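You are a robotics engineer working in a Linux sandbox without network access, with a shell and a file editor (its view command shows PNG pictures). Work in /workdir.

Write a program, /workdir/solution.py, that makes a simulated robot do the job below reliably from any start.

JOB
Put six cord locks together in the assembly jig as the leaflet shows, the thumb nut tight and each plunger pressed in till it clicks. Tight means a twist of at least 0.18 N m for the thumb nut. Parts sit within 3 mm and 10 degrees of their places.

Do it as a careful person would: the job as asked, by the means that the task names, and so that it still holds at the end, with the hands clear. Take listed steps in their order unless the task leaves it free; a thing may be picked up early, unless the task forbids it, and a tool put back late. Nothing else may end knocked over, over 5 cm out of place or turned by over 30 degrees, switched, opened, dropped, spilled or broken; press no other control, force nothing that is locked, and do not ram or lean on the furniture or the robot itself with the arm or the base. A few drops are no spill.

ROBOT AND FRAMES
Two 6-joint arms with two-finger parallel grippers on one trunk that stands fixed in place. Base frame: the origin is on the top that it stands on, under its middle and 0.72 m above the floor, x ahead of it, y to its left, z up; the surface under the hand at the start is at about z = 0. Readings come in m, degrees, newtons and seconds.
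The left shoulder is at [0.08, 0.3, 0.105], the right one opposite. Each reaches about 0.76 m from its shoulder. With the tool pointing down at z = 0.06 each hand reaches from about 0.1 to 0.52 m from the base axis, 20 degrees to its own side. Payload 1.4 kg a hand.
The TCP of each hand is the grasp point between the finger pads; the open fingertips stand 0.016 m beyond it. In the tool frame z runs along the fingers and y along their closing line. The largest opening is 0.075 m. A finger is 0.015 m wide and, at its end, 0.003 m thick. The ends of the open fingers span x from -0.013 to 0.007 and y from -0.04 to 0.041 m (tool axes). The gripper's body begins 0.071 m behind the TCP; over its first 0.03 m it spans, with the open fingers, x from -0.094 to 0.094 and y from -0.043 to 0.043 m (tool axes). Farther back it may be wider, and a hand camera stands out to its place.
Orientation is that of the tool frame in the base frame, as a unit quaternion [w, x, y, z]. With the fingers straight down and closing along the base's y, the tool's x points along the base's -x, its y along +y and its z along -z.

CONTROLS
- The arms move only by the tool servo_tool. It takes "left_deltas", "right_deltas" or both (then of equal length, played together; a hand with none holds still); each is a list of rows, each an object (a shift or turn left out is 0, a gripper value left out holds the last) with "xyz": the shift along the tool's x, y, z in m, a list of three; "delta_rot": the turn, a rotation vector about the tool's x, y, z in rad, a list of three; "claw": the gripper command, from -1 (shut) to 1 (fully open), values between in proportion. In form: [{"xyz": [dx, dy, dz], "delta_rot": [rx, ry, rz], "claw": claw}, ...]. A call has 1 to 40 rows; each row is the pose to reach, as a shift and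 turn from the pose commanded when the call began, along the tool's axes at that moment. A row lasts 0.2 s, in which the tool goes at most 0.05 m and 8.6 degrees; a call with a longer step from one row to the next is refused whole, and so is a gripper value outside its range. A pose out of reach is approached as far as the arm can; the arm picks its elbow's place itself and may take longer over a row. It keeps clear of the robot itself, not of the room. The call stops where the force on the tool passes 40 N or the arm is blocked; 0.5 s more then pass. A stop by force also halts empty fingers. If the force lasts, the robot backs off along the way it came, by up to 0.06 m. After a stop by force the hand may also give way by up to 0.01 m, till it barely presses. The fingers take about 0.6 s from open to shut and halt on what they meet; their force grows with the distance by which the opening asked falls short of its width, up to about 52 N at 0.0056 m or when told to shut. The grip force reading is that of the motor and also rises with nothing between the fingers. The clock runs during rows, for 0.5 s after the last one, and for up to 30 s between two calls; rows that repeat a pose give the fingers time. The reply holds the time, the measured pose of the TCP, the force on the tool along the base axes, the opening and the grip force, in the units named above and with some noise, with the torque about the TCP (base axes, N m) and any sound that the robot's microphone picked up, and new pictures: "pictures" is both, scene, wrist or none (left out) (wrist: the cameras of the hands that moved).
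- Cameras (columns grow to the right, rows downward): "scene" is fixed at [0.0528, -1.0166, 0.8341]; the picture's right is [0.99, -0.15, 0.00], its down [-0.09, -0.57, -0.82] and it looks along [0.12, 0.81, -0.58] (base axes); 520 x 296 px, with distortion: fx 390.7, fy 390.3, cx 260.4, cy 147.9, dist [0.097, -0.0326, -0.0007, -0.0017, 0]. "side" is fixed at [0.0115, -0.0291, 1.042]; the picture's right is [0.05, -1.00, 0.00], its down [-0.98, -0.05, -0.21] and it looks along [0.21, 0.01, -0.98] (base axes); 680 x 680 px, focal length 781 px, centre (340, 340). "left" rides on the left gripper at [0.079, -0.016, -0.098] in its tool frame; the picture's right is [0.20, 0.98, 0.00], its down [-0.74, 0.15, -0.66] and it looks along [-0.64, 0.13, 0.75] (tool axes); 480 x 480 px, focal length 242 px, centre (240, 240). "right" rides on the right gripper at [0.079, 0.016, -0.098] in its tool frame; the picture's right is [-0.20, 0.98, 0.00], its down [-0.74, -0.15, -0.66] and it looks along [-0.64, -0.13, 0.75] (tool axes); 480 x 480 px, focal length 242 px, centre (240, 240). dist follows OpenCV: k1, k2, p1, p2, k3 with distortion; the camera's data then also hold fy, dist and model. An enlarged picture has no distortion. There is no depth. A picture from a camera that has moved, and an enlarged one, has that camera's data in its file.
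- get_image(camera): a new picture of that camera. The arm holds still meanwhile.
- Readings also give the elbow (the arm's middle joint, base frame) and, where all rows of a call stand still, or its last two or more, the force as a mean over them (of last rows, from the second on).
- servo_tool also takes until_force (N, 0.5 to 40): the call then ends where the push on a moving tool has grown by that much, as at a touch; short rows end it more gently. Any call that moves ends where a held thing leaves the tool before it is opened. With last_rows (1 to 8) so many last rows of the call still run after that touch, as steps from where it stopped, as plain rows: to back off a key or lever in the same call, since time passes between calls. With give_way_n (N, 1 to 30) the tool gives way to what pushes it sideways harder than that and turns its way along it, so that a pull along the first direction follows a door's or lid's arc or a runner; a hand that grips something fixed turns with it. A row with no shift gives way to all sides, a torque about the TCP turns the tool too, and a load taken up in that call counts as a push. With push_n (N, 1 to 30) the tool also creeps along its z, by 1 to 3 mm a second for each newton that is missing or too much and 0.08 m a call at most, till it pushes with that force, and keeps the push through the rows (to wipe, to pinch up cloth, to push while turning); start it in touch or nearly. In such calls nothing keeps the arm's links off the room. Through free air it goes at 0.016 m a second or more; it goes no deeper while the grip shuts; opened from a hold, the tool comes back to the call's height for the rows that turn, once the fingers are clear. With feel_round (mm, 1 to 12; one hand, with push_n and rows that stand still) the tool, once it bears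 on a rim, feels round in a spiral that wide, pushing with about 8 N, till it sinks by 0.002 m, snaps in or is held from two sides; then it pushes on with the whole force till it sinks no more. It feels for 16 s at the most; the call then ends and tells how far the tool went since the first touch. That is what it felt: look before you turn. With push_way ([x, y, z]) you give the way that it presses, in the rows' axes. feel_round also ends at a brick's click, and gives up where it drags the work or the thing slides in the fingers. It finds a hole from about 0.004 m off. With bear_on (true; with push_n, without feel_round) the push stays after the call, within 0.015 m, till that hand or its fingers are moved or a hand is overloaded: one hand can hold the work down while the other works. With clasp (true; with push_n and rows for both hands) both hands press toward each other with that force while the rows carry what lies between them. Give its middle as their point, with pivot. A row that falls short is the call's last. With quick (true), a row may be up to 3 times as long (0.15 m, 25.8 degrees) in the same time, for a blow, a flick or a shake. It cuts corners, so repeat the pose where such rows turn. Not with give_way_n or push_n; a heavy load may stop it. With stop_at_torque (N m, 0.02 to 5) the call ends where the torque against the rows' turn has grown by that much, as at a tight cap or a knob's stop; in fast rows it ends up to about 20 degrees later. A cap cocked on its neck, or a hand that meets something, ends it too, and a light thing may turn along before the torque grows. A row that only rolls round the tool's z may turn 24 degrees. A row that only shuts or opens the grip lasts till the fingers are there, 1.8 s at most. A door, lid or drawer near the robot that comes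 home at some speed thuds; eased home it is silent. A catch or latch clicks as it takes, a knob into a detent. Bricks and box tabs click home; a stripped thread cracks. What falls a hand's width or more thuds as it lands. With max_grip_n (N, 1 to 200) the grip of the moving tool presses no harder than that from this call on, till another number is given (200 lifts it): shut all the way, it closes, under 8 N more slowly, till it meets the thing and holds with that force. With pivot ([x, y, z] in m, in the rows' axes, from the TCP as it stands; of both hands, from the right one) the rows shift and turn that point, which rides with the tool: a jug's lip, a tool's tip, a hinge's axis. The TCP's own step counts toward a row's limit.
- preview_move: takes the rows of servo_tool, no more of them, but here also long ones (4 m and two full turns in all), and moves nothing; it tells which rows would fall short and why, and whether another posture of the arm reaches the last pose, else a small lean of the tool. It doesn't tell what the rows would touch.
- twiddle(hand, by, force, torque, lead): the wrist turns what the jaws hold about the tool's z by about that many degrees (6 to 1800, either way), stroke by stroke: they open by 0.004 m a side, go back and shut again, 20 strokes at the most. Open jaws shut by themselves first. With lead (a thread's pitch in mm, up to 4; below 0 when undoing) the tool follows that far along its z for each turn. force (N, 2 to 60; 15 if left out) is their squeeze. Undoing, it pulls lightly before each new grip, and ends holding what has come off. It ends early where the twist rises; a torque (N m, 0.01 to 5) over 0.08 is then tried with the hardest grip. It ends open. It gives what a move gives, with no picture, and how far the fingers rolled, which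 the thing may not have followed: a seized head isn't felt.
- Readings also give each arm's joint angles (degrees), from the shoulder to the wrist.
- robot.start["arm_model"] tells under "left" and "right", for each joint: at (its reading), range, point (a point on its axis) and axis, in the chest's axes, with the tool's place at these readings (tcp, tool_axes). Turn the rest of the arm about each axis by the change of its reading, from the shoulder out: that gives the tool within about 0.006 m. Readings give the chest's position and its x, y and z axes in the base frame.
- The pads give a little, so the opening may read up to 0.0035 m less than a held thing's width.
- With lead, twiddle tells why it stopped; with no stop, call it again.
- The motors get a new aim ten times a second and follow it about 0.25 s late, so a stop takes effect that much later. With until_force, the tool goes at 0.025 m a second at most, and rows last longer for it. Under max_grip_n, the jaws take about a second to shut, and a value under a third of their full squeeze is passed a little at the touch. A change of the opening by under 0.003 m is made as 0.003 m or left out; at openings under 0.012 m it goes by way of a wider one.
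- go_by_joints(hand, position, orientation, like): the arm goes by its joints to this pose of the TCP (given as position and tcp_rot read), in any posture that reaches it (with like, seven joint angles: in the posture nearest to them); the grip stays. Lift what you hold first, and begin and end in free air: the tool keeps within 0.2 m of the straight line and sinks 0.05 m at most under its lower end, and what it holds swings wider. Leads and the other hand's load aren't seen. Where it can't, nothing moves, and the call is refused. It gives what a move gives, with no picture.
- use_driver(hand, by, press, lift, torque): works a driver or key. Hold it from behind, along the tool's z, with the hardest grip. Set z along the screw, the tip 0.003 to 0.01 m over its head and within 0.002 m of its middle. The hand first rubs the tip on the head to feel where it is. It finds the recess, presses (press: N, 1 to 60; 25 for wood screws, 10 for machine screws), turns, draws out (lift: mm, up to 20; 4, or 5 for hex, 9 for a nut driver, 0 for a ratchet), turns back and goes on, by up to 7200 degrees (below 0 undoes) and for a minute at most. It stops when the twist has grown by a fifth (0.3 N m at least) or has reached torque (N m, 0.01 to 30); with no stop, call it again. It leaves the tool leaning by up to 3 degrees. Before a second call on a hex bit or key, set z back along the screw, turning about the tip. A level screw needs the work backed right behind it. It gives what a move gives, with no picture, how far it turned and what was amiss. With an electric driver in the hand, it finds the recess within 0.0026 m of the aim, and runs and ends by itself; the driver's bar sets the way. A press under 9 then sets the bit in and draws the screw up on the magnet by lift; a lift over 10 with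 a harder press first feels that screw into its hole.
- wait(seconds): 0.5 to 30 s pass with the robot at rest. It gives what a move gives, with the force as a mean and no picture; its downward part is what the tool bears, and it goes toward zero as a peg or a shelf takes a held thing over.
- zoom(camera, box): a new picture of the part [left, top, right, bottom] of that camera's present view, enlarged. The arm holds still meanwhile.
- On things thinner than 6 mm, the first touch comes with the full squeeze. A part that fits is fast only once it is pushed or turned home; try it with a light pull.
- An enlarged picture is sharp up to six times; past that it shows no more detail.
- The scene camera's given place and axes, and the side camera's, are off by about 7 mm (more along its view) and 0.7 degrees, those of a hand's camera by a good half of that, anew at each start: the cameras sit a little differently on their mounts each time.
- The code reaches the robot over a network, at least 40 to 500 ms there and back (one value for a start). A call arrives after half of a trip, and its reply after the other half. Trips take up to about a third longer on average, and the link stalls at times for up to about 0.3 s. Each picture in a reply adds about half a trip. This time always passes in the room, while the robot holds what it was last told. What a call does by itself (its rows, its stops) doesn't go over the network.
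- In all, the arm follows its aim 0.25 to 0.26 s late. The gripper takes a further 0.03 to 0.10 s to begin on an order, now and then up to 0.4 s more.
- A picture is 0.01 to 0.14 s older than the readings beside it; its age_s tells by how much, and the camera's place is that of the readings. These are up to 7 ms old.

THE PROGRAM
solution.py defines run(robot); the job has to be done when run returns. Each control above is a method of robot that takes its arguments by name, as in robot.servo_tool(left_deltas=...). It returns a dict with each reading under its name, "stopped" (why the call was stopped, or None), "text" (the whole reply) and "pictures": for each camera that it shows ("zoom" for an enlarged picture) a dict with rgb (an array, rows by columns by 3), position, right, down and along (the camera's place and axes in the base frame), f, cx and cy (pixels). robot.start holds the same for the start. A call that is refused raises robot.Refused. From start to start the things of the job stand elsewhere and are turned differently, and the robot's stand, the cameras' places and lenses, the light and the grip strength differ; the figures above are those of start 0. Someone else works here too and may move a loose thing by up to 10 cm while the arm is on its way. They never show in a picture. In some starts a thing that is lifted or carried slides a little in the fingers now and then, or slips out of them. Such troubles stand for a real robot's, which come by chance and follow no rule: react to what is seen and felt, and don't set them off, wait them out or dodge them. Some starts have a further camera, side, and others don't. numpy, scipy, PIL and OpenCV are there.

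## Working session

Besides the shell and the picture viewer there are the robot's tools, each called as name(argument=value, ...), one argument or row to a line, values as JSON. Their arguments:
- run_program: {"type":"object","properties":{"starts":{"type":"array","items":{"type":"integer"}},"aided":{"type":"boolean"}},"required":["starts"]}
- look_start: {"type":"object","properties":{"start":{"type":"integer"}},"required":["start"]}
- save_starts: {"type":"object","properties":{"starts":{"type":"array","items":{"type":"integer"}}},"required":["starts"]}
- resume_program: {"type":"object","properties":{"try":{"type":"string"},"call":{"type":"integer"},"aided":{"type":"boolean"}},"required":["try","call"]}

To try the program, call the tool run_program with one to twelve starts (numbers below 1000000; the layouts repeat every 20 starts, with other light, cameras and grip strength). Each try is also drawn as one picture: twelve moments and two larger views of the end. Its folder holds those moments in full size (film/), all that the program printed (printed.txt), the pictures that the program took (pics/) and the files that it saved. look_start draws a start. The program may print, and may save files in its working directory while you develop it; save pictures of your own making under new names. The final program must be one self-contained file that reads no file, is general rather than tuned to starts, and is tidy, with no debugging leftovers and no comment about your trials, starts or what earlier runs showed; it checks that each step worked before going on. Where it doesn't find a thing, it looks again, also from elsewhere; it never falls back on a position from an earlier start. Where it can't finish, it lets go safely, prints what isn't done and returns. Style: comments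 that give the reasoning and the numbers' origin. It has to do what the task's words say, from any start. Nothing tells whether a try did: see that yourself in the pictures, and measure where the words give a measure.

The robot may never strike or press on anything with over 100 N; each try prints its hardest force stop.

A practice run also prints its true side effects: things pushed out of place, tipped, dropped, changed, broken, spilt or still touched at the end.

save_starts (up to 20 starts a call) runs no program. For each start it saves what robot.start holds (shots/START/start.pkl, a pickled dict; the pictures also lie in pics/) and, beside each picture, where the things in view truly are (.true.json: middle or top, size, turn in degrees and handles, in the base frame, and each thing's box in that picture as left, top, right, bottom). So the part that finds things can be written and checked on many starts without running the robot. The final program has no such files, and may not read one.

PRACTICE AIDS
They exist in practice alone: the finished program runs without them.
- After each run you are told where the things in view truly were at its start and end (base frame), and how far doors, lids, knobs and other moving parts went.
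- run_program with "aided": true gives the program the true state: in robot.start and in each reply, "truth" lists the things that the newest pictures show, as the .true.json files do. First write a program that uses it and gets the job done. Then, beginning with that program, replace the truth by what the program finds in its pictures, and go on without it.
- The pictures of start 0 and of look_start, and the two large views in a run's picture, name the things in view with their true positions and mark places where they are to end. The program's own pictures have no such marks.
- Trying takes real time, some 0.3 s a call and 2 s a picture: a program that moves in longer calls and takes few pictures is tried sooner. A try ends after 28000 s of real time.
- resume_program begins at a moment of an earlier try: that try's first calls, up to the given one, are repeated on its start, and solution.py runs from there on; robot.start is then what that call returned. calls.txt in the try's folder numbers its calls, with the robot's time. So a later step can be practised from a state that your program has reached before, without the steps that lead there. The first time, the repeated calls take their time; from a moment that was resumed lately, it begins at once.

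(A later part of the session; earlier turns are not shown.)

View /workdir/v/ends074b.png

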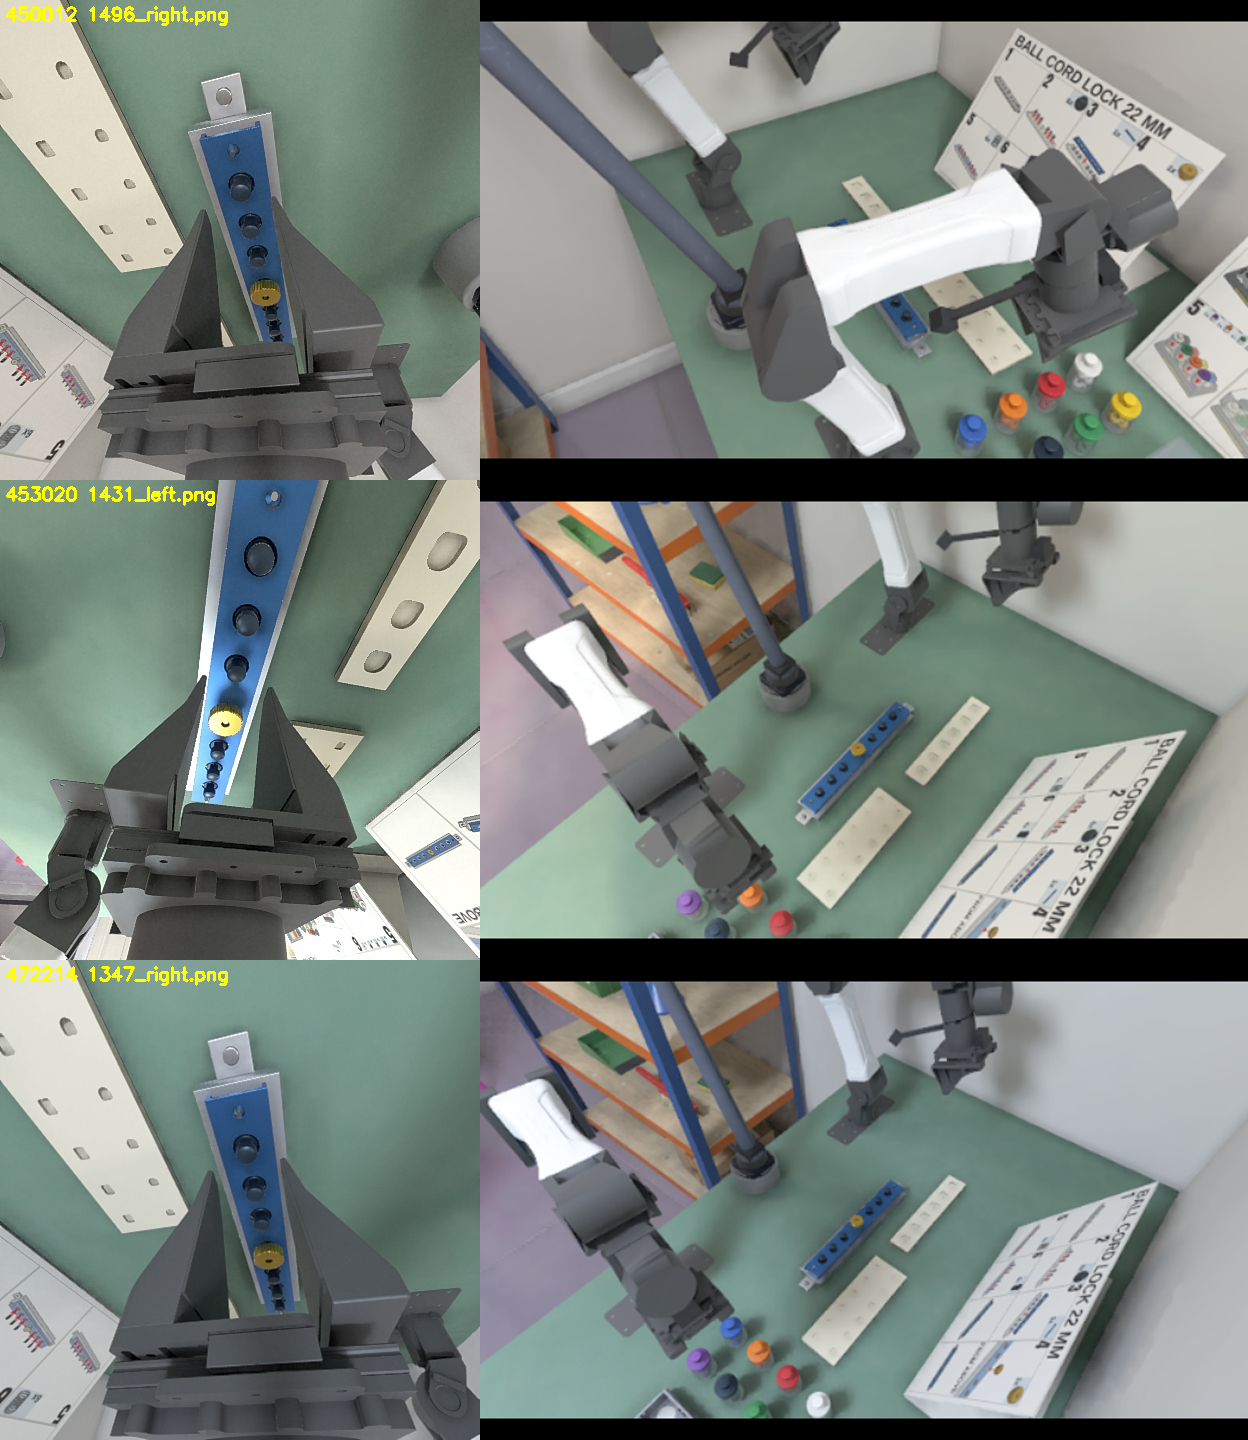

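run_program(
  starts=[451101,462202,473304,484405,495507,506608,517710,528811],
)

```text
start 451101: the program ran to its end; ended at 1789 s after 1258 calls; force stops 0; side effects: none; picture: runs/075_start451101/film.png
truly, at the start (base frame, m): keeper bar middle [0.389, 0.211, 0.006], turned -93.0 degrees; cord lock ball middle [0.259, 0.164, 0.01], turned 113.0 degrees; small spring middle [0.34, 0.144, 0.005], turned 58.0 degrees; cord lock ball middle [0.229, 0.436, 0.01], turned -37.0 degrees; cord lock ball middle [0.419, -0.084, 0.01], turned 97.0 degrees; cord lock ball middle [0.201, 0.306, 0.01], turned -63.0 degrees; cord lock ball middle [0.414, 0.012, 0.01], turned -132.0 degrees; small spring middle [0.447, 0.176, 0.005], turned 165.0 degrees; cord lock ball middle [0.409, -0.031, 0.01], turned -67.0 degrees; thumb nut middle [0.232, -0.116, 0.008], turned -80.0 degrees; loose plunger middle [0.317, -0.202, 0.006], turned 110.0 degrees; loose plunger middle [0.44, -0.144, 0.006], turned 19.0 degrees; loose plunger middle [0.129, 0.041, 0.006], turned -63.0 degrees; loose plunger middle [0.306, 0.084, 0.006], turned -178.0 degrees; loose plunger middle [0.449, -0.211, 0.006], turned -87.0 degrees; loose plunger middle [0.152, -0.141, 0.006], turned 11.0 degrees
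truly, at the end (base frame, m): keeper bar middle [0.22, 0.073, 0.024], turned 90.0 degrees; cord lock ball middle [0.22, 0.146, 0.019], turned 89.0 degrees; cord lock ball middle [0.22, 0.114, 0.019], turned -90.0 degrees; cord lock ball middle [0.22, -0.032, 0.019], turned 89.0 degrees; cord lock ball middle [0.22, 0.178, 0.019], turned -90.0 degrees; cord lock ball middle [0.22, 0.0, 0.019], turned -89.0 degrees; cord lock ball middle [0.22, 0.032, 0.019], turned 89.0 degrees; thumb nut middle [0.22, 0.073, 0.038], turned -4.0 degrees; loose plunger middle [0.22, -0.032, 0.032], turned -91.0 degrees; loose plunger middle [0.22, 0.114, 0.032], turned -90.0 degrees; loose plunger middle [0.22, 0.146, 0.032], turned -93.0 degrees; loose plunger middle [0.22, 0.178, 0.032], turned 90.0 degrees; loose plunger middle [0.22, 0.0, 0.032], turned -89.0 degrees; loose plunger middle [0.22, 0.032, 0.032], turned -91.0 degrees; sample tube middle [0.261, -0.301, 0.033], turned 0.0 degrees; sample tube middle [0.327, -0.301, 0.033], turned -125.0 degrees
Having another go: the right arm can't get there.
All six cord locks are put together.

start 462202: the program ran to its end; ended at 1800 s after 1258 calls; force stops 0; side effects: none; picture: runs/075_start462202/film.png
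truly, at the start (base frame, m): keeper bar middle [0.462, 0.114, 0.006], turned -96.0 degrees; cord lock ball middle [0.331, 0.308, 0.01], turned -6.0 degrees; small spring middle [0.499, -0.184, 0.005], turned 24.0 degrees; cord lock ball middle [0.419, 0.317, 0.01], turned -26.0 degrees; cord lock ball middle [0.225, 0.009, 0.01], turned -60.0 degrees; cord lock ball middle [0.312, -0.071, 0.01], turned -101.0 degrees; cord lock ball middle [0.177, 0.234, 0.01], turned -104.0 degrees; small spring middle [0.479, -0.088, 0.005], turned 140.0 degrees; cord lock ball middle [0.22, 0.128, 0.01], turned -86.0 degrees; thumb nut middle [0.129, -0.107, 0.008], turned 111.0 degrees; loose plunger middle [0.335, 0.027, 0.006], turned 1.0 degrees; loose plunger middle [0.259, -0.225, 0.006], turned 145.0 degrees; loose plunger middle [0.127, -0.168, 0.006], turned -128.0 degrees; loose plunger middle [0.212, -0.032, 0.006], turned -7.0 degrees; loose plunger middle [0.459, -0.131, 0.006], turned 45.0 degrees; loose plunger middle [0.162, -0.24, 0.006], turned 1.0 degrees
truly, at the end (base frame, m): keeper bar middle [0.269, 0.023, 0.024], turned 90.0 degrees; cord lock ball middle [0.27, 0.128, 0.019], turned -92.0 degrees; small spring middle [0.27, 0.128, 0.016], turned 115.0 degrees; cord lock ball middle [0.27, -0.05, 0.019], turned -91.0 degrees; cord lock ball middle [0.27, -0.018, 0.019], turned -90.0 degrees; cord lock ball middle [0.27, -0.082, 0.019], turned 90.0 degrees; cord lock ball middle [0.27, 0.064, 0.019], turned -89.0 degrees; cord lock ball middle [0.27, 0.096, 0.019], turned -90.0 degrees; thumb nut middle [0.27, 0.023, 0.038], turned -22.0 degrees; loose plunger middle [0.27, 0.128, 0.032], turned 88.0 degrees; loose plunger middle [0.27, -0.05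, 0.032], turned -92.0 degrees; loose plunger middle [0.27, -0.082, 0.032], turned -90.0 degrees; loose plunger middle [0.27, -0.018, 0.032], turned -90.0 degrees; loose plunger middle [0.27, 0.096, 0.032], turned -90.0 degrees; loose plunger middle [0.27, 0.064, 0.032], turned 91.0 degrees; sample tube middle [0.245, -0.351, 0.033], turned -31.0 degrees
All six cord locks are put together.

start 473304: the program ran to its end; ended at 1859 s after 1195 calls; force stops 0; side effects: none; picture: runs/075_start473304/film.png
truly, at the start (base frame, m): keeper bar middle [0.44, 0.248, 0.006], turned -90.0 degrees; cord lock ball middle [0.393, 0.165, 0.01], turned 54.0 degrees; cord lock ball middle [0.334, 0.474, 0.01], turned -109.0 degrees; cord lock ball middle [0.307, 0.106, 0.01], turned 22.0 degrees; small spring middle [0.488, 0.085, 0.005], turned -123.0 degrees; cord lock ball middle [0.139, 0.371, 0.01], turned 141.0 degrees; cord lock ball middle [0.436, 0.009, 0.009], turned 88.0 degrees; small spring middle [0.499, 0.128, 0.005], turned 173.0 degrees; cord lock ball middle [0.229, 0.051, 0.01], turned -14.0 degrees; thumb nut middle [0.465, -0.097, 0.008], turned 13.0 degrees; loose plunger middle [0.219, -0.059, 0.006], turned -73.0 degrees; loose plunger middle [0.165, -0.015, 0.006], turned 38.0 degrees; loose plunger middle [0.1, 0.147, 0.006], turned 109.0 degrees; loose plunger middle [0.492, 0.293, 0.006], turned -68.0 degrees; loose plunger middle [0.458, 0.072, 0.006], turned 44.0 degrees; loose plunger middle [0.283, -0.079, 0.006], turned 130.0 degrees
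truly, at the end (base frame, m): keeper bar middle [0.27, 0.122, 0.024], turned 90.0 degrees; cord lock ball middle [0.27, 0.163, 0.019], turned 90.0 degrees; cord lock ball middle [0.27, 0.081, 0.019], turned -90.0 degrees; cord lock ball middle [0.27, 0.017, 0.019], turned 90.0 degrees; cord lock ball middle [0.27, 0.049, 0.019], turned -90.0 degrees; thumb nut middle [0.27, 0.122, 0.038], turned 88.0 degrees; loose plunger middle [0.27, 0.049, 0.032], turned -90.0 degrees; loose plunger middle [0.27, 0.081, 0.032], turned 91.0 degrees; loose plunger middle [0.27, 0.227, 0.032], turned -89.0 degrees; loose plunger middle [0.27, 0.195, 0.032], turned 88.0 degrees; loose plunger middle [0.27, 0.163, 0.032], turned -90.0 degrees; loose plunger middle [0.27, 0.017, 0.032], turned 90.0 degrees; sample tube middle [0.245, -0.251, 0.033], turned -31.0 degrees; sample tube middle [0.311, -0.251, 0.033], turned 0.0 degrees; sample case middle [0.275, -0.398, 0.016], turned -90.0 degrees; sample tube middle [0.377, -0.251, 0.033], turned -125.0 degrees
All six cord locks are put together.

start 484405: the program ran to its end; ended at 2087 s after 1293 calls; force stops 0; side effects: none; picture: runs/075_start484405/film.png
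truly, at the start (base frame, m): keeper bar middle [0.431, 0.219, 0.006], turned -90.0 degrees; cord lock ball middle [0.199, 0.1, 0.01], turned 65.0 degrees; cord lock ball middle [0.495, 0.066, 0.01], turned 85.0 degrees; cord lock ball middle [0.197, 0.188, 0.01], turned -75.0 degrees; cord lock ball middle [0.493, 0.161, 0.01], turned 41.0 degrees; cord lock ball middle [0.2, 0.282, 0.01], turned 54.0 degrees; cord lock ball middle [0.323, -0.029, 0.01], turned -115.0 degrees; small spring middle [0.493, -0.083, 0.005], turned 76.0 degrees; thumb nut middle [0.195, 0.047, 0.008], turned 79.0 degrees; loose plunger middle [0.284, 0.26, 0.006], turned -178.0 degrees; loose plunger middle [0.218, -0.22, 0.006], turned 140.0 degrees; loose plunger middle [0.459, -0.127, 0.006], turned 100.0 degrees; loose plunger middle [0.494, -0.19, 0.006], turned -34.0 degrees; loose plunger middle [0.496, -0.143, 0.006], turned 80.0 degrees; loose plunger middle [0.196, -0.049, 0.006], turned -107.0 degrees; sample tube middle [0.377, -0.282, 0.033], turned 47.0 degrees
truly, at the end (base frame, m): keeper bar middle [0.269, 0.023, 0.024], turned -90.0 degrees; cord lock ball middle [0.27, 0.096, 0.019], turned 90.0 degrees; cord lock ball middle [0.27, -0.05, 0.019], turned -90.0 degrees; cord lock ball middle [0.27, 0.127, 0.019], turned -90.0 degrees; cord lock ball middle [0.27, -0.082, 0.019], turned -88.0 degrees; cord lock ball middle [0.27, 0.063, 0.019], turned -90.0 degrees; cord lock ball middle [0.27, -0.018, 0.019], turned -89.0 degrees; thumb nut middle [0.27, 0.022, 0.038], turned 140.0 degrees; loose plunger middle [0.27, 0.127, 0.032], turned 90.0 degrees; loose plunger middle [0.27, -0.082, 0.032], turned 93.0 degrees; loose plunger middle [0.27, -0.05, 0.032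], turned 90.0 degrees; loose plunger middle [0.27, 0.063, 0.032], turned -90.0 degrees; loose plunger middle [0.27, -0.018, 0.032], turned -89.0 degrees; loose plunger middle [0.27, 0.096, 0.032], turned 90.0 degrees; sample tube middle [0.245, -0.351, 0.033], turned -31.0 degrees; sample tube middle [0.245, -0.282, 0.033], turned 141.0 degrees
Having another go: a part has slipped out of the left hand.
All six cord locks are put together.

start 495507: the program ran to its end; ended at 1629 s after 1225 calls; force stops 0; side effects: none; picture: runs/075_start495507/film.png
truly, at the start (base frame, m): keeper bar middle [0.44, 0.148, 0.006], turned -90.0 degrees; cord lock ball middle [0.311, 0.053, 0.01], turned 68.0 degrees; cord lock ball middle [0.343, 0.38, 0.01], turned -151.0 degrees; small spring middle [0.136, -0.073, 0.005], turned 29.0 degrees; cord lock ball middle [0.474, -0.021, 0.01], turned -96.0 degrees; small spring middle [0.443, -0.215, 0.005], turned 127.0 degrees; cord lock ball middle [0.225, 0.29, 0.01], turned -93.0 degrees; cord lock ball middle [0.218, 0.03, 0.01], turned 176.0 degrees; cord lock ball middle [0.455, -0.113, 0.01], turned -152.0 degrees; small spring middle [0.503, -0.12, 0.005], turned 31.0 degrees; thumb nut middle [0.13, 0.049, 0.008], turned 103.0 degrees; loose plunger middle [0.195, -0.101, 0.006], turned -30.0 degrees; loose plunger middle [0.206, -0.026, 0.006], turned 119.0 degrees; loose plunger middle [0.498, 0.084, 0.006], turned 54.0 degrees; loose plunger middle [0.155, -0.214, 0.006], turned -148.0 degrees; loose plunger middle [0.289, -0.157, 0.006], turned -102.0 degrees
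truly, at the end (base frame, m): keeper bar middle [0.27, 0.022, 0.024], turned -90.0 degrees; cord lock ball middle [0.27, -0.019, 0.019], turned 89.0 degrees; cord lock ball middle [0.27, 0.127, 0.019], turned 90.0 degrees; small spring middle [0.27, -0.083, 0.016], turned 111.0 degrees; cord lock ball middle [0.27, -0.051, 0.019], turned -90.0 degrees; cord lock ball middle [0.27, 0.095, 0.019], turned 90.0 degrees; cord lock ball middle [0.27, 0.063, 0.019], turned 89.0 degrees; cord lock ball middle [0.27, -0.083, 0.019], turned -90.0 degrees; small spring middle [0.271, -0.017, 0.016], turned -15.0 degrees; thumb nut middle [0.27, 0.022, 0.038], turned 28.0 degrees; loose plunger middle [0.27, -0.083, 0.032], turned -92.0 degrees; loose plunger middle [0.27, -0.019, 0.032], turned 89.0 degrees; loose plunger middle [0.27, 0.063, 0.032], turned 89.0 degrees; loose plunger middle [0.27, 0.095, 0.032], turned -90.0 degrees; loose plunger middle [0.27, -0.051, 0.032], turned 90.0 degrees; loose plunger middle [0.27, 0.127, 0.032], turned 89.0 degrees
Having another go: the spring isn't where it was.
All six cord locks are put together.

start 506608: the program ran to its end; ended at 1877 s after 1202 calls; force stops 0; side effects: none; picture: runs/075_start506608/film.png
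truly, at the start (base frame, m): keeper bar middle [0.431, 0.173, 0.006], turned -94.0 degrees; cord lock ball middle [0.288, 0.272, 0.01], turned 92.0 degrees; small spring middle [0.149, -0.083, 0.005], turned 97.0 degrees; cord lock ball middle [0.491, 0.153, 0.01], turned -6.0 degrees; small spring middle [0.237, 0.05, 0.005], turned -118.0 degrees; cord lock ball middle [0.352, 0.294, 0.01], turned 133.0 degrees; small spring middle [0.48, 0.044, 0.005], turned -123.0 degrees; cord lock ball middle [0.323, -0.101, 0.01], turned 74.0 degrees; small spring middle [0.497, -0.021, 0.005], turned 152.0 degrees; cord lock ball middle [0.186, -0.143, 0.01], turned 135.0 degrees; small spring middle [0.496, -0.174, 0.005], turned -9.0 degrees; cord lock ball middle [0.307, 0.09, 0.01], turned -131.0 degrees; small spring middle [0.379, 0.036, 0.005], turned -39.0 degrees; thumb nut middle [0.109, -0.139, 0.008], turned 117.0 degrees; loose plunger middle [0.298, 0.202, 0.006], turned 172.0 degrees; loose plunger middle [0.453, 0.008, 0.006], turned -166.0 degrees
truly, at the end (base frame, m): keeper bar middle [0.27, 0.022, 0.024], turned 90.0 degrees; cord lock ball middle [0.27, 0.127, 0.019], turned -89.0 degrees; small spring middle [0.27, -0.084, 0.016], turned -133.0 degrees; cord lock ball middle [0.27, -0.019, 0.019], turned -90.0 degrees; small spring middle [0.271, -0.017, 0.016], turned 146.0 degrees; cord lock ball middle [0.27, 0.063, 0.019], turned 90.0 degrees; small spring middle [0.271, 0.096, 0.016], turned 45.0 degrees; cord lock ball middle [0.27, -0.083, 0.019], turned 90.0 degrees; small spring middle [0.27, -0.05, 0.016], turned 106.0 degrees; cord lock ball middle [0.27, -0.051, 0.019], turned -89.0 degrees; small spring middle [0.27, 0.129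, 0.016], turned 4.0 degrees; cord lock ball middle [0.27, 0.095, 0.019], turned -90.0 degrees; small spring middle [0.27, 0.064, 0.016], turned -57.0 degrees; thumb nut middle [0.27, 0.022, 0.038], turned 141.0 degrees; loose plunger middle [0.27, 0.127, 0.032], turned 91.0 degrees; loose plunger middle [0.27, -0.019, 0.032], turned 90.0 degrees
All six cord locks are put together.

start 517710: the program ran to its end; ended at 1720 s after 1329 calls; force stops 0; side effects: none; picture: runs/075_start517710/film.png
truly, at the start (base frame, m): keeper bar middle [0.483, 0.28, 0.006], turned 90.0 degrees; cord lock ball middle [0.147, 0.147, 0.01], turned 175.0 degrees; cord lock ball middle [0.493, 0.095, 0.01], turned -173.0 degrees; cord lock ball middle [0.31, 0.187, 0.01], turned 127.0 degrees; cord lock ball middle [0.429, 0.181, 0.01], turned -73.0 degrees; small spring middle [0.503, -0.098, 0.005], turned 23.0 degrees; cord lock ball middle [0.291, 0.281, 0.01], turned 91.0 degrees; small spring middle [0.43, 0.112, 0.005], turned 134.0 degrees; cord lock ball middle [0.173, -0.064, 0.01], turned 175.0 degrees; thumb nut middle [0.196, 0.104, 0.008], turned -138.0 degrees; loose plunger middle [0.429, 0.277, 0.006], turned -114.0 degrees; loose plunger middle [0.49, -0.14, 0.006], turned -155.0 degrees; loose plunger middle [0.143, 0.033, 0.006], turned -133.0 degrees; loose plunger middle [0.256, -0.131, 0.006], turned -156.0 degrees; loose plunger middle [0.469, -0.051, 0.006], turned 72.0 degrees; loose plunger middle [0.488, -0.194, 0.006], turned 168.0 degrees
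truly, at the end (base frame, m): keeper bar middle [0.27, 0.072, 0.024], turned -90.0 degrees; cord lock ball middle [0.27, 0.113, 0.019], turned 90.0 degrees; cord lock ball middle [0.27, -0.001, 0.019], turned 90.0 degrees; cord lock ball middle [0.27, 0.145, 0.019], turned 90.0 degrees; cord lock ball middle [0.27, 0.031, 0.019], turned -90.0 degrees; cord lock ball middle [0.27, 0.177, 0.019], turned -91.0 degrees; cord lock ball middle [0.27, -0.033, 0.019], turned -91.0 degrees; thumb nut middle [0.27, 0.072, 0.038], turned 103.0 degrees; loose plunger middle [0.27, 0.145, 0.032], turned 90.0 degrees; loose plunger middle [0.27, 0.177, 0.032], turned -90.0 degrees; loose plunger middle [0.27, -0.033, 0.032], turned 90.0 degrees; loose plunger middle [0.27, -0.001, 0.032], turned -91.0 degrees; loose plunger middle [0.27, 0.031, 0.032], turned -89.0 degrees; loose plunger middle [0.27, 0.113, 0.032], turned -90.0 degrees; sample tube middle [0.245, -0.301, 0.033], turned -31.0 degrees; sample tube middle [0.311, -0.301, 0.033], turned 0.0 degrees
Having another go: the thumb nut doesn't go in.
Having another go: the spring isn't where it was.
Having another go: a part has slipped out of the left hand.
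All six cord locks are put together.

start 528811: the program ran to its end; ended at 1848 s after 1339 calls; force stops 0; side effects: none; picture: runs/075_start528811/film.png
truly, at the start (base frame, m): keeper bar middle [0.44, 0.148, 0.006], turned -90.0 degrees; cord lock ball middle [0.307, 0.104, 0.01], turned 173.0 degrees; small spring middle [0.496, 0.088, 0.005], turned -96.0 degrees; cord lock ball middle [0.499, 0.267, 0.01], turned 146.0 degrees; small spring middle [0.37, 0.138, 0.01], turned -22.0 degrees; cord lock ball middle [0.328, 0.053, 0.01], turned -110.0 degrees; small spring middle [0.487, -0.171, 0.005], turned 123.0 degrees; cord lock ball middle [0.204, 0.002, 0.01], turned 157.0 degrees; small spring middle [0.498, 0.131, 0.005], turned -155.0 degrees; cord lock ball middle [0.218, 0.213, 0.01], turned 65.0 degrees; small spring middle [0.216, 0.067, 0.005], turned 68.0 degrees; cord lock ball middle [0.259, 0.282, 0.01], turned 72.0 degrees; small spring middle [0.488, 0.003, 0.005], turned -56.0 degrees; thumb nut middle [0.168, -0.086, 0.008], turned 40.0 degrees; loose plunger middle [0.09, 0.011, 0.006], turned 162.0 degrees; loose plunger middle [0.125, -0.092, 0.006], turned -95.0 degrees
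truly, at the end (base frame, m): keeper bar middle [0.27, 0.022, 0.024], turned -90.0 degrees; cord lock ball middle [0.27, 0.095, 0.019], turned 89.0 degrees; small spring middle [0.27, 0.094, 0.016], turned -50.0 degrees; cord lock ball middle [0.27, -0.083, 0.019], turned 90.0 degrees; small spring middle [0.27, 0.126, 0.016], turned 22.0 degrees; cord lock ball middle [0.27, 0.127, 0.019], turned -89.0 degrees; cord lock ball middle [0.27, -0.019, 0.019], turned -91.0 degrees; small spring middle [0.27, -0.083, 0.016], turned 0.0 degrees; cord lock ball middle [0.27, -0.051, 0.019], turned -91.0 degrees; small spring middle [0.27, 0.062, 0.016], turned 130.0 degrees; cord lock ball middle [0.27, 0.063, 0.019], turned -91.0 degrees; small spring middle [0.271, -0.018, 0.016], turned 13.0 degrees; thumb nut middle [0.27, 0.022, 0.038], turned 148.0 degrees; loose plunger middle [0.27, -0.019, 0.032], turned -91.0 degrees; loose plunger middle [0.27, 0.127, 0.032], turned -88.0 degrees; loose plunger middle [0.27, -0.083, 0.032], turned 90.0 degrees
Having another go: a part has slipped out of the right hand.
All six cord locks are put together.
```

```bash
cd /workdir && python3 - <<'E'
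import glob,cv2,numpy as np,os
rows=[]
for s in (506608,528811,473304):
    d=f'/workdir/runs/075_start{s}'
    fs=sorted([f for f in glob.glob(d+'/pics/*.png') if 'zoom' not in f],key=lambda f:int(os.path.basename(f).split('_')[0]))
    a=cv2.imread(fs[-1]);b=cv2.resize(cv2.imread(sorted(glob.glob(d+'/film/*'))[-1]),(768,480),interpolation=cv2.INTER_CUBIC)
    t=(255*(np.hstack([a,b])/255)**.75).astype(np.uint8)
    cv2.putText(t,f'{s} {os.path.basename(fs[-1])}',(5,20),0,.6,(0,255,255),2);rows.append(t)
cv2.imwrite('/workdir/v/ends075.png',np.vstack(rows))
E
md5sum solution.py runs/074_start450012/solution.py runs/075_start528811/solution.py; cat runs/07[45]_*/printed.txt | sort | uniq -c; grep -l Having runs/07[45]_*/printed.txt | wc -l
```

```text
37203876003193ffc74c1779692e5a29  solution.py
37203876003193ffc74c1779692e5a29  runs/074_start450012/solution.py
37203876003193ffc74c1779692e5a29  runs/075_start528811/solution.py
     20 All six cord locks are put together.
      4 Having another go: a part has slipped out of the left hand.
      1 Having another go: a part has slipped out of the right hand.
      1 Having another go: the ball hasn't stayed as it was put.
      2 Having another go: the ball isn't where it was.
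      1 Having another go: the fingers don't have the plunger.
      1 Having another go: the right arm can't get there.
      2 Having another go: the spring isn't where it was.
      2 Having another go: the thumb nut doesn't go in.
      1 Having another go: the thumb nut isn't where it was.
11
```

View /workdir/v/ends075.png

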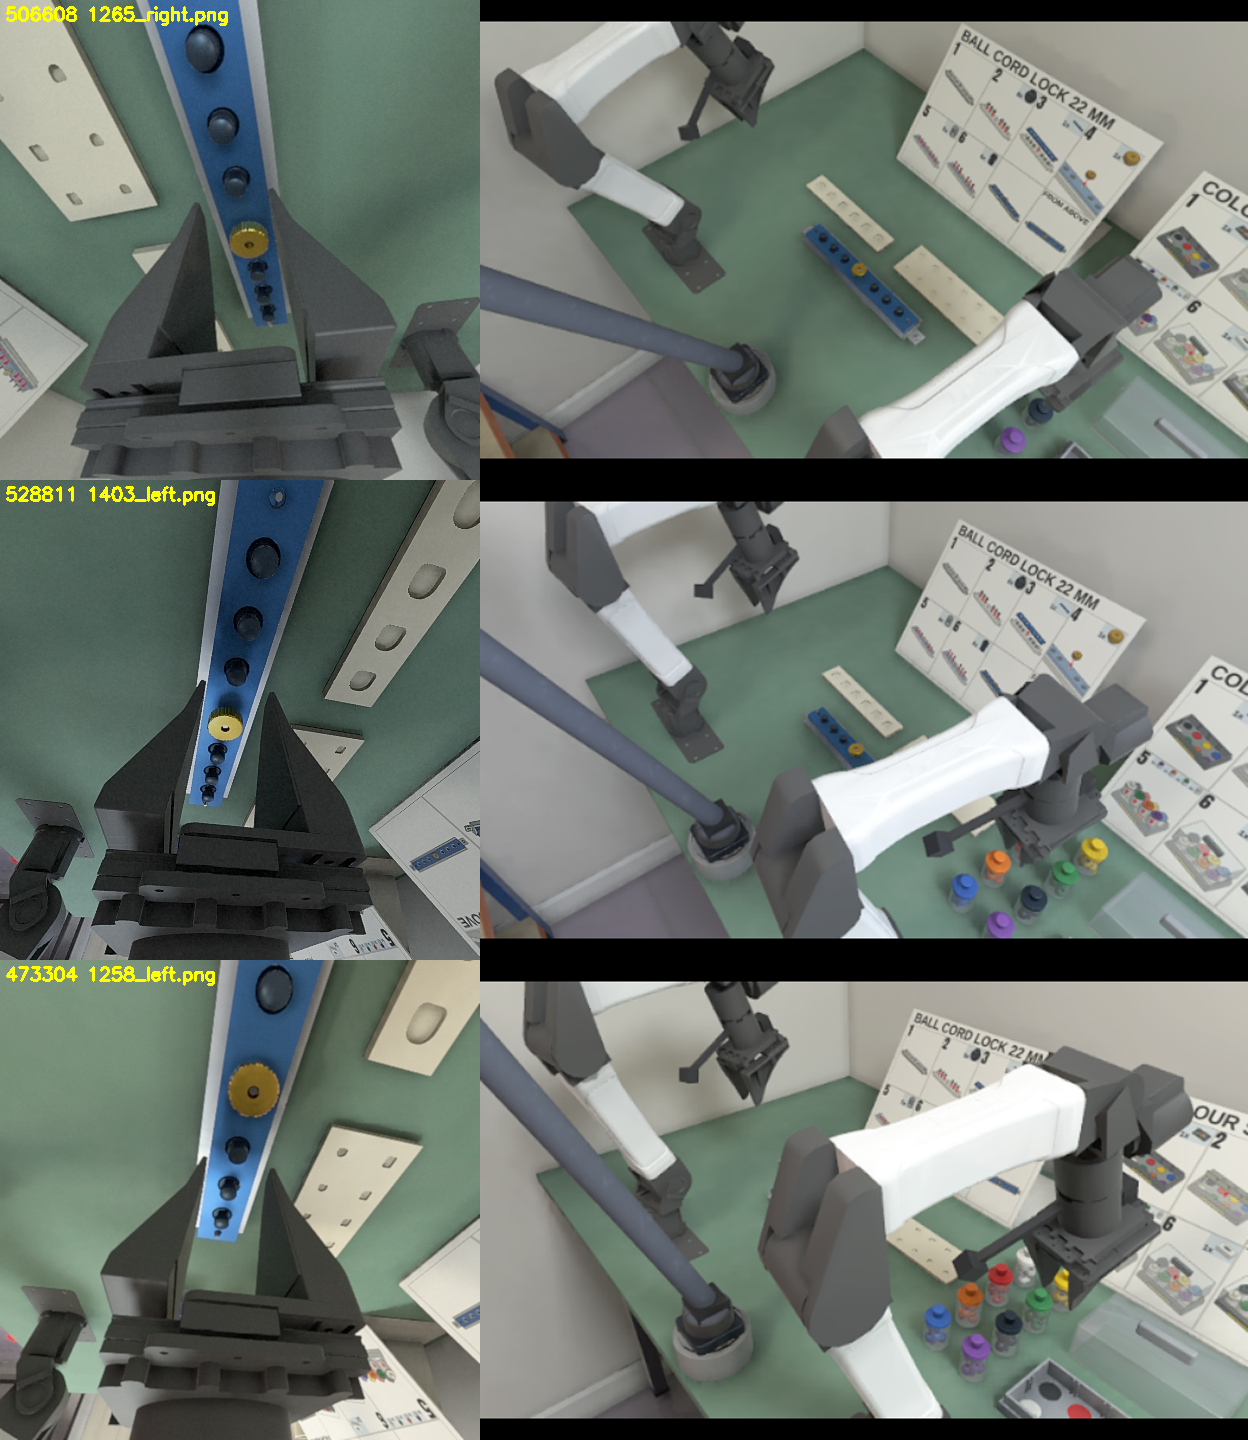

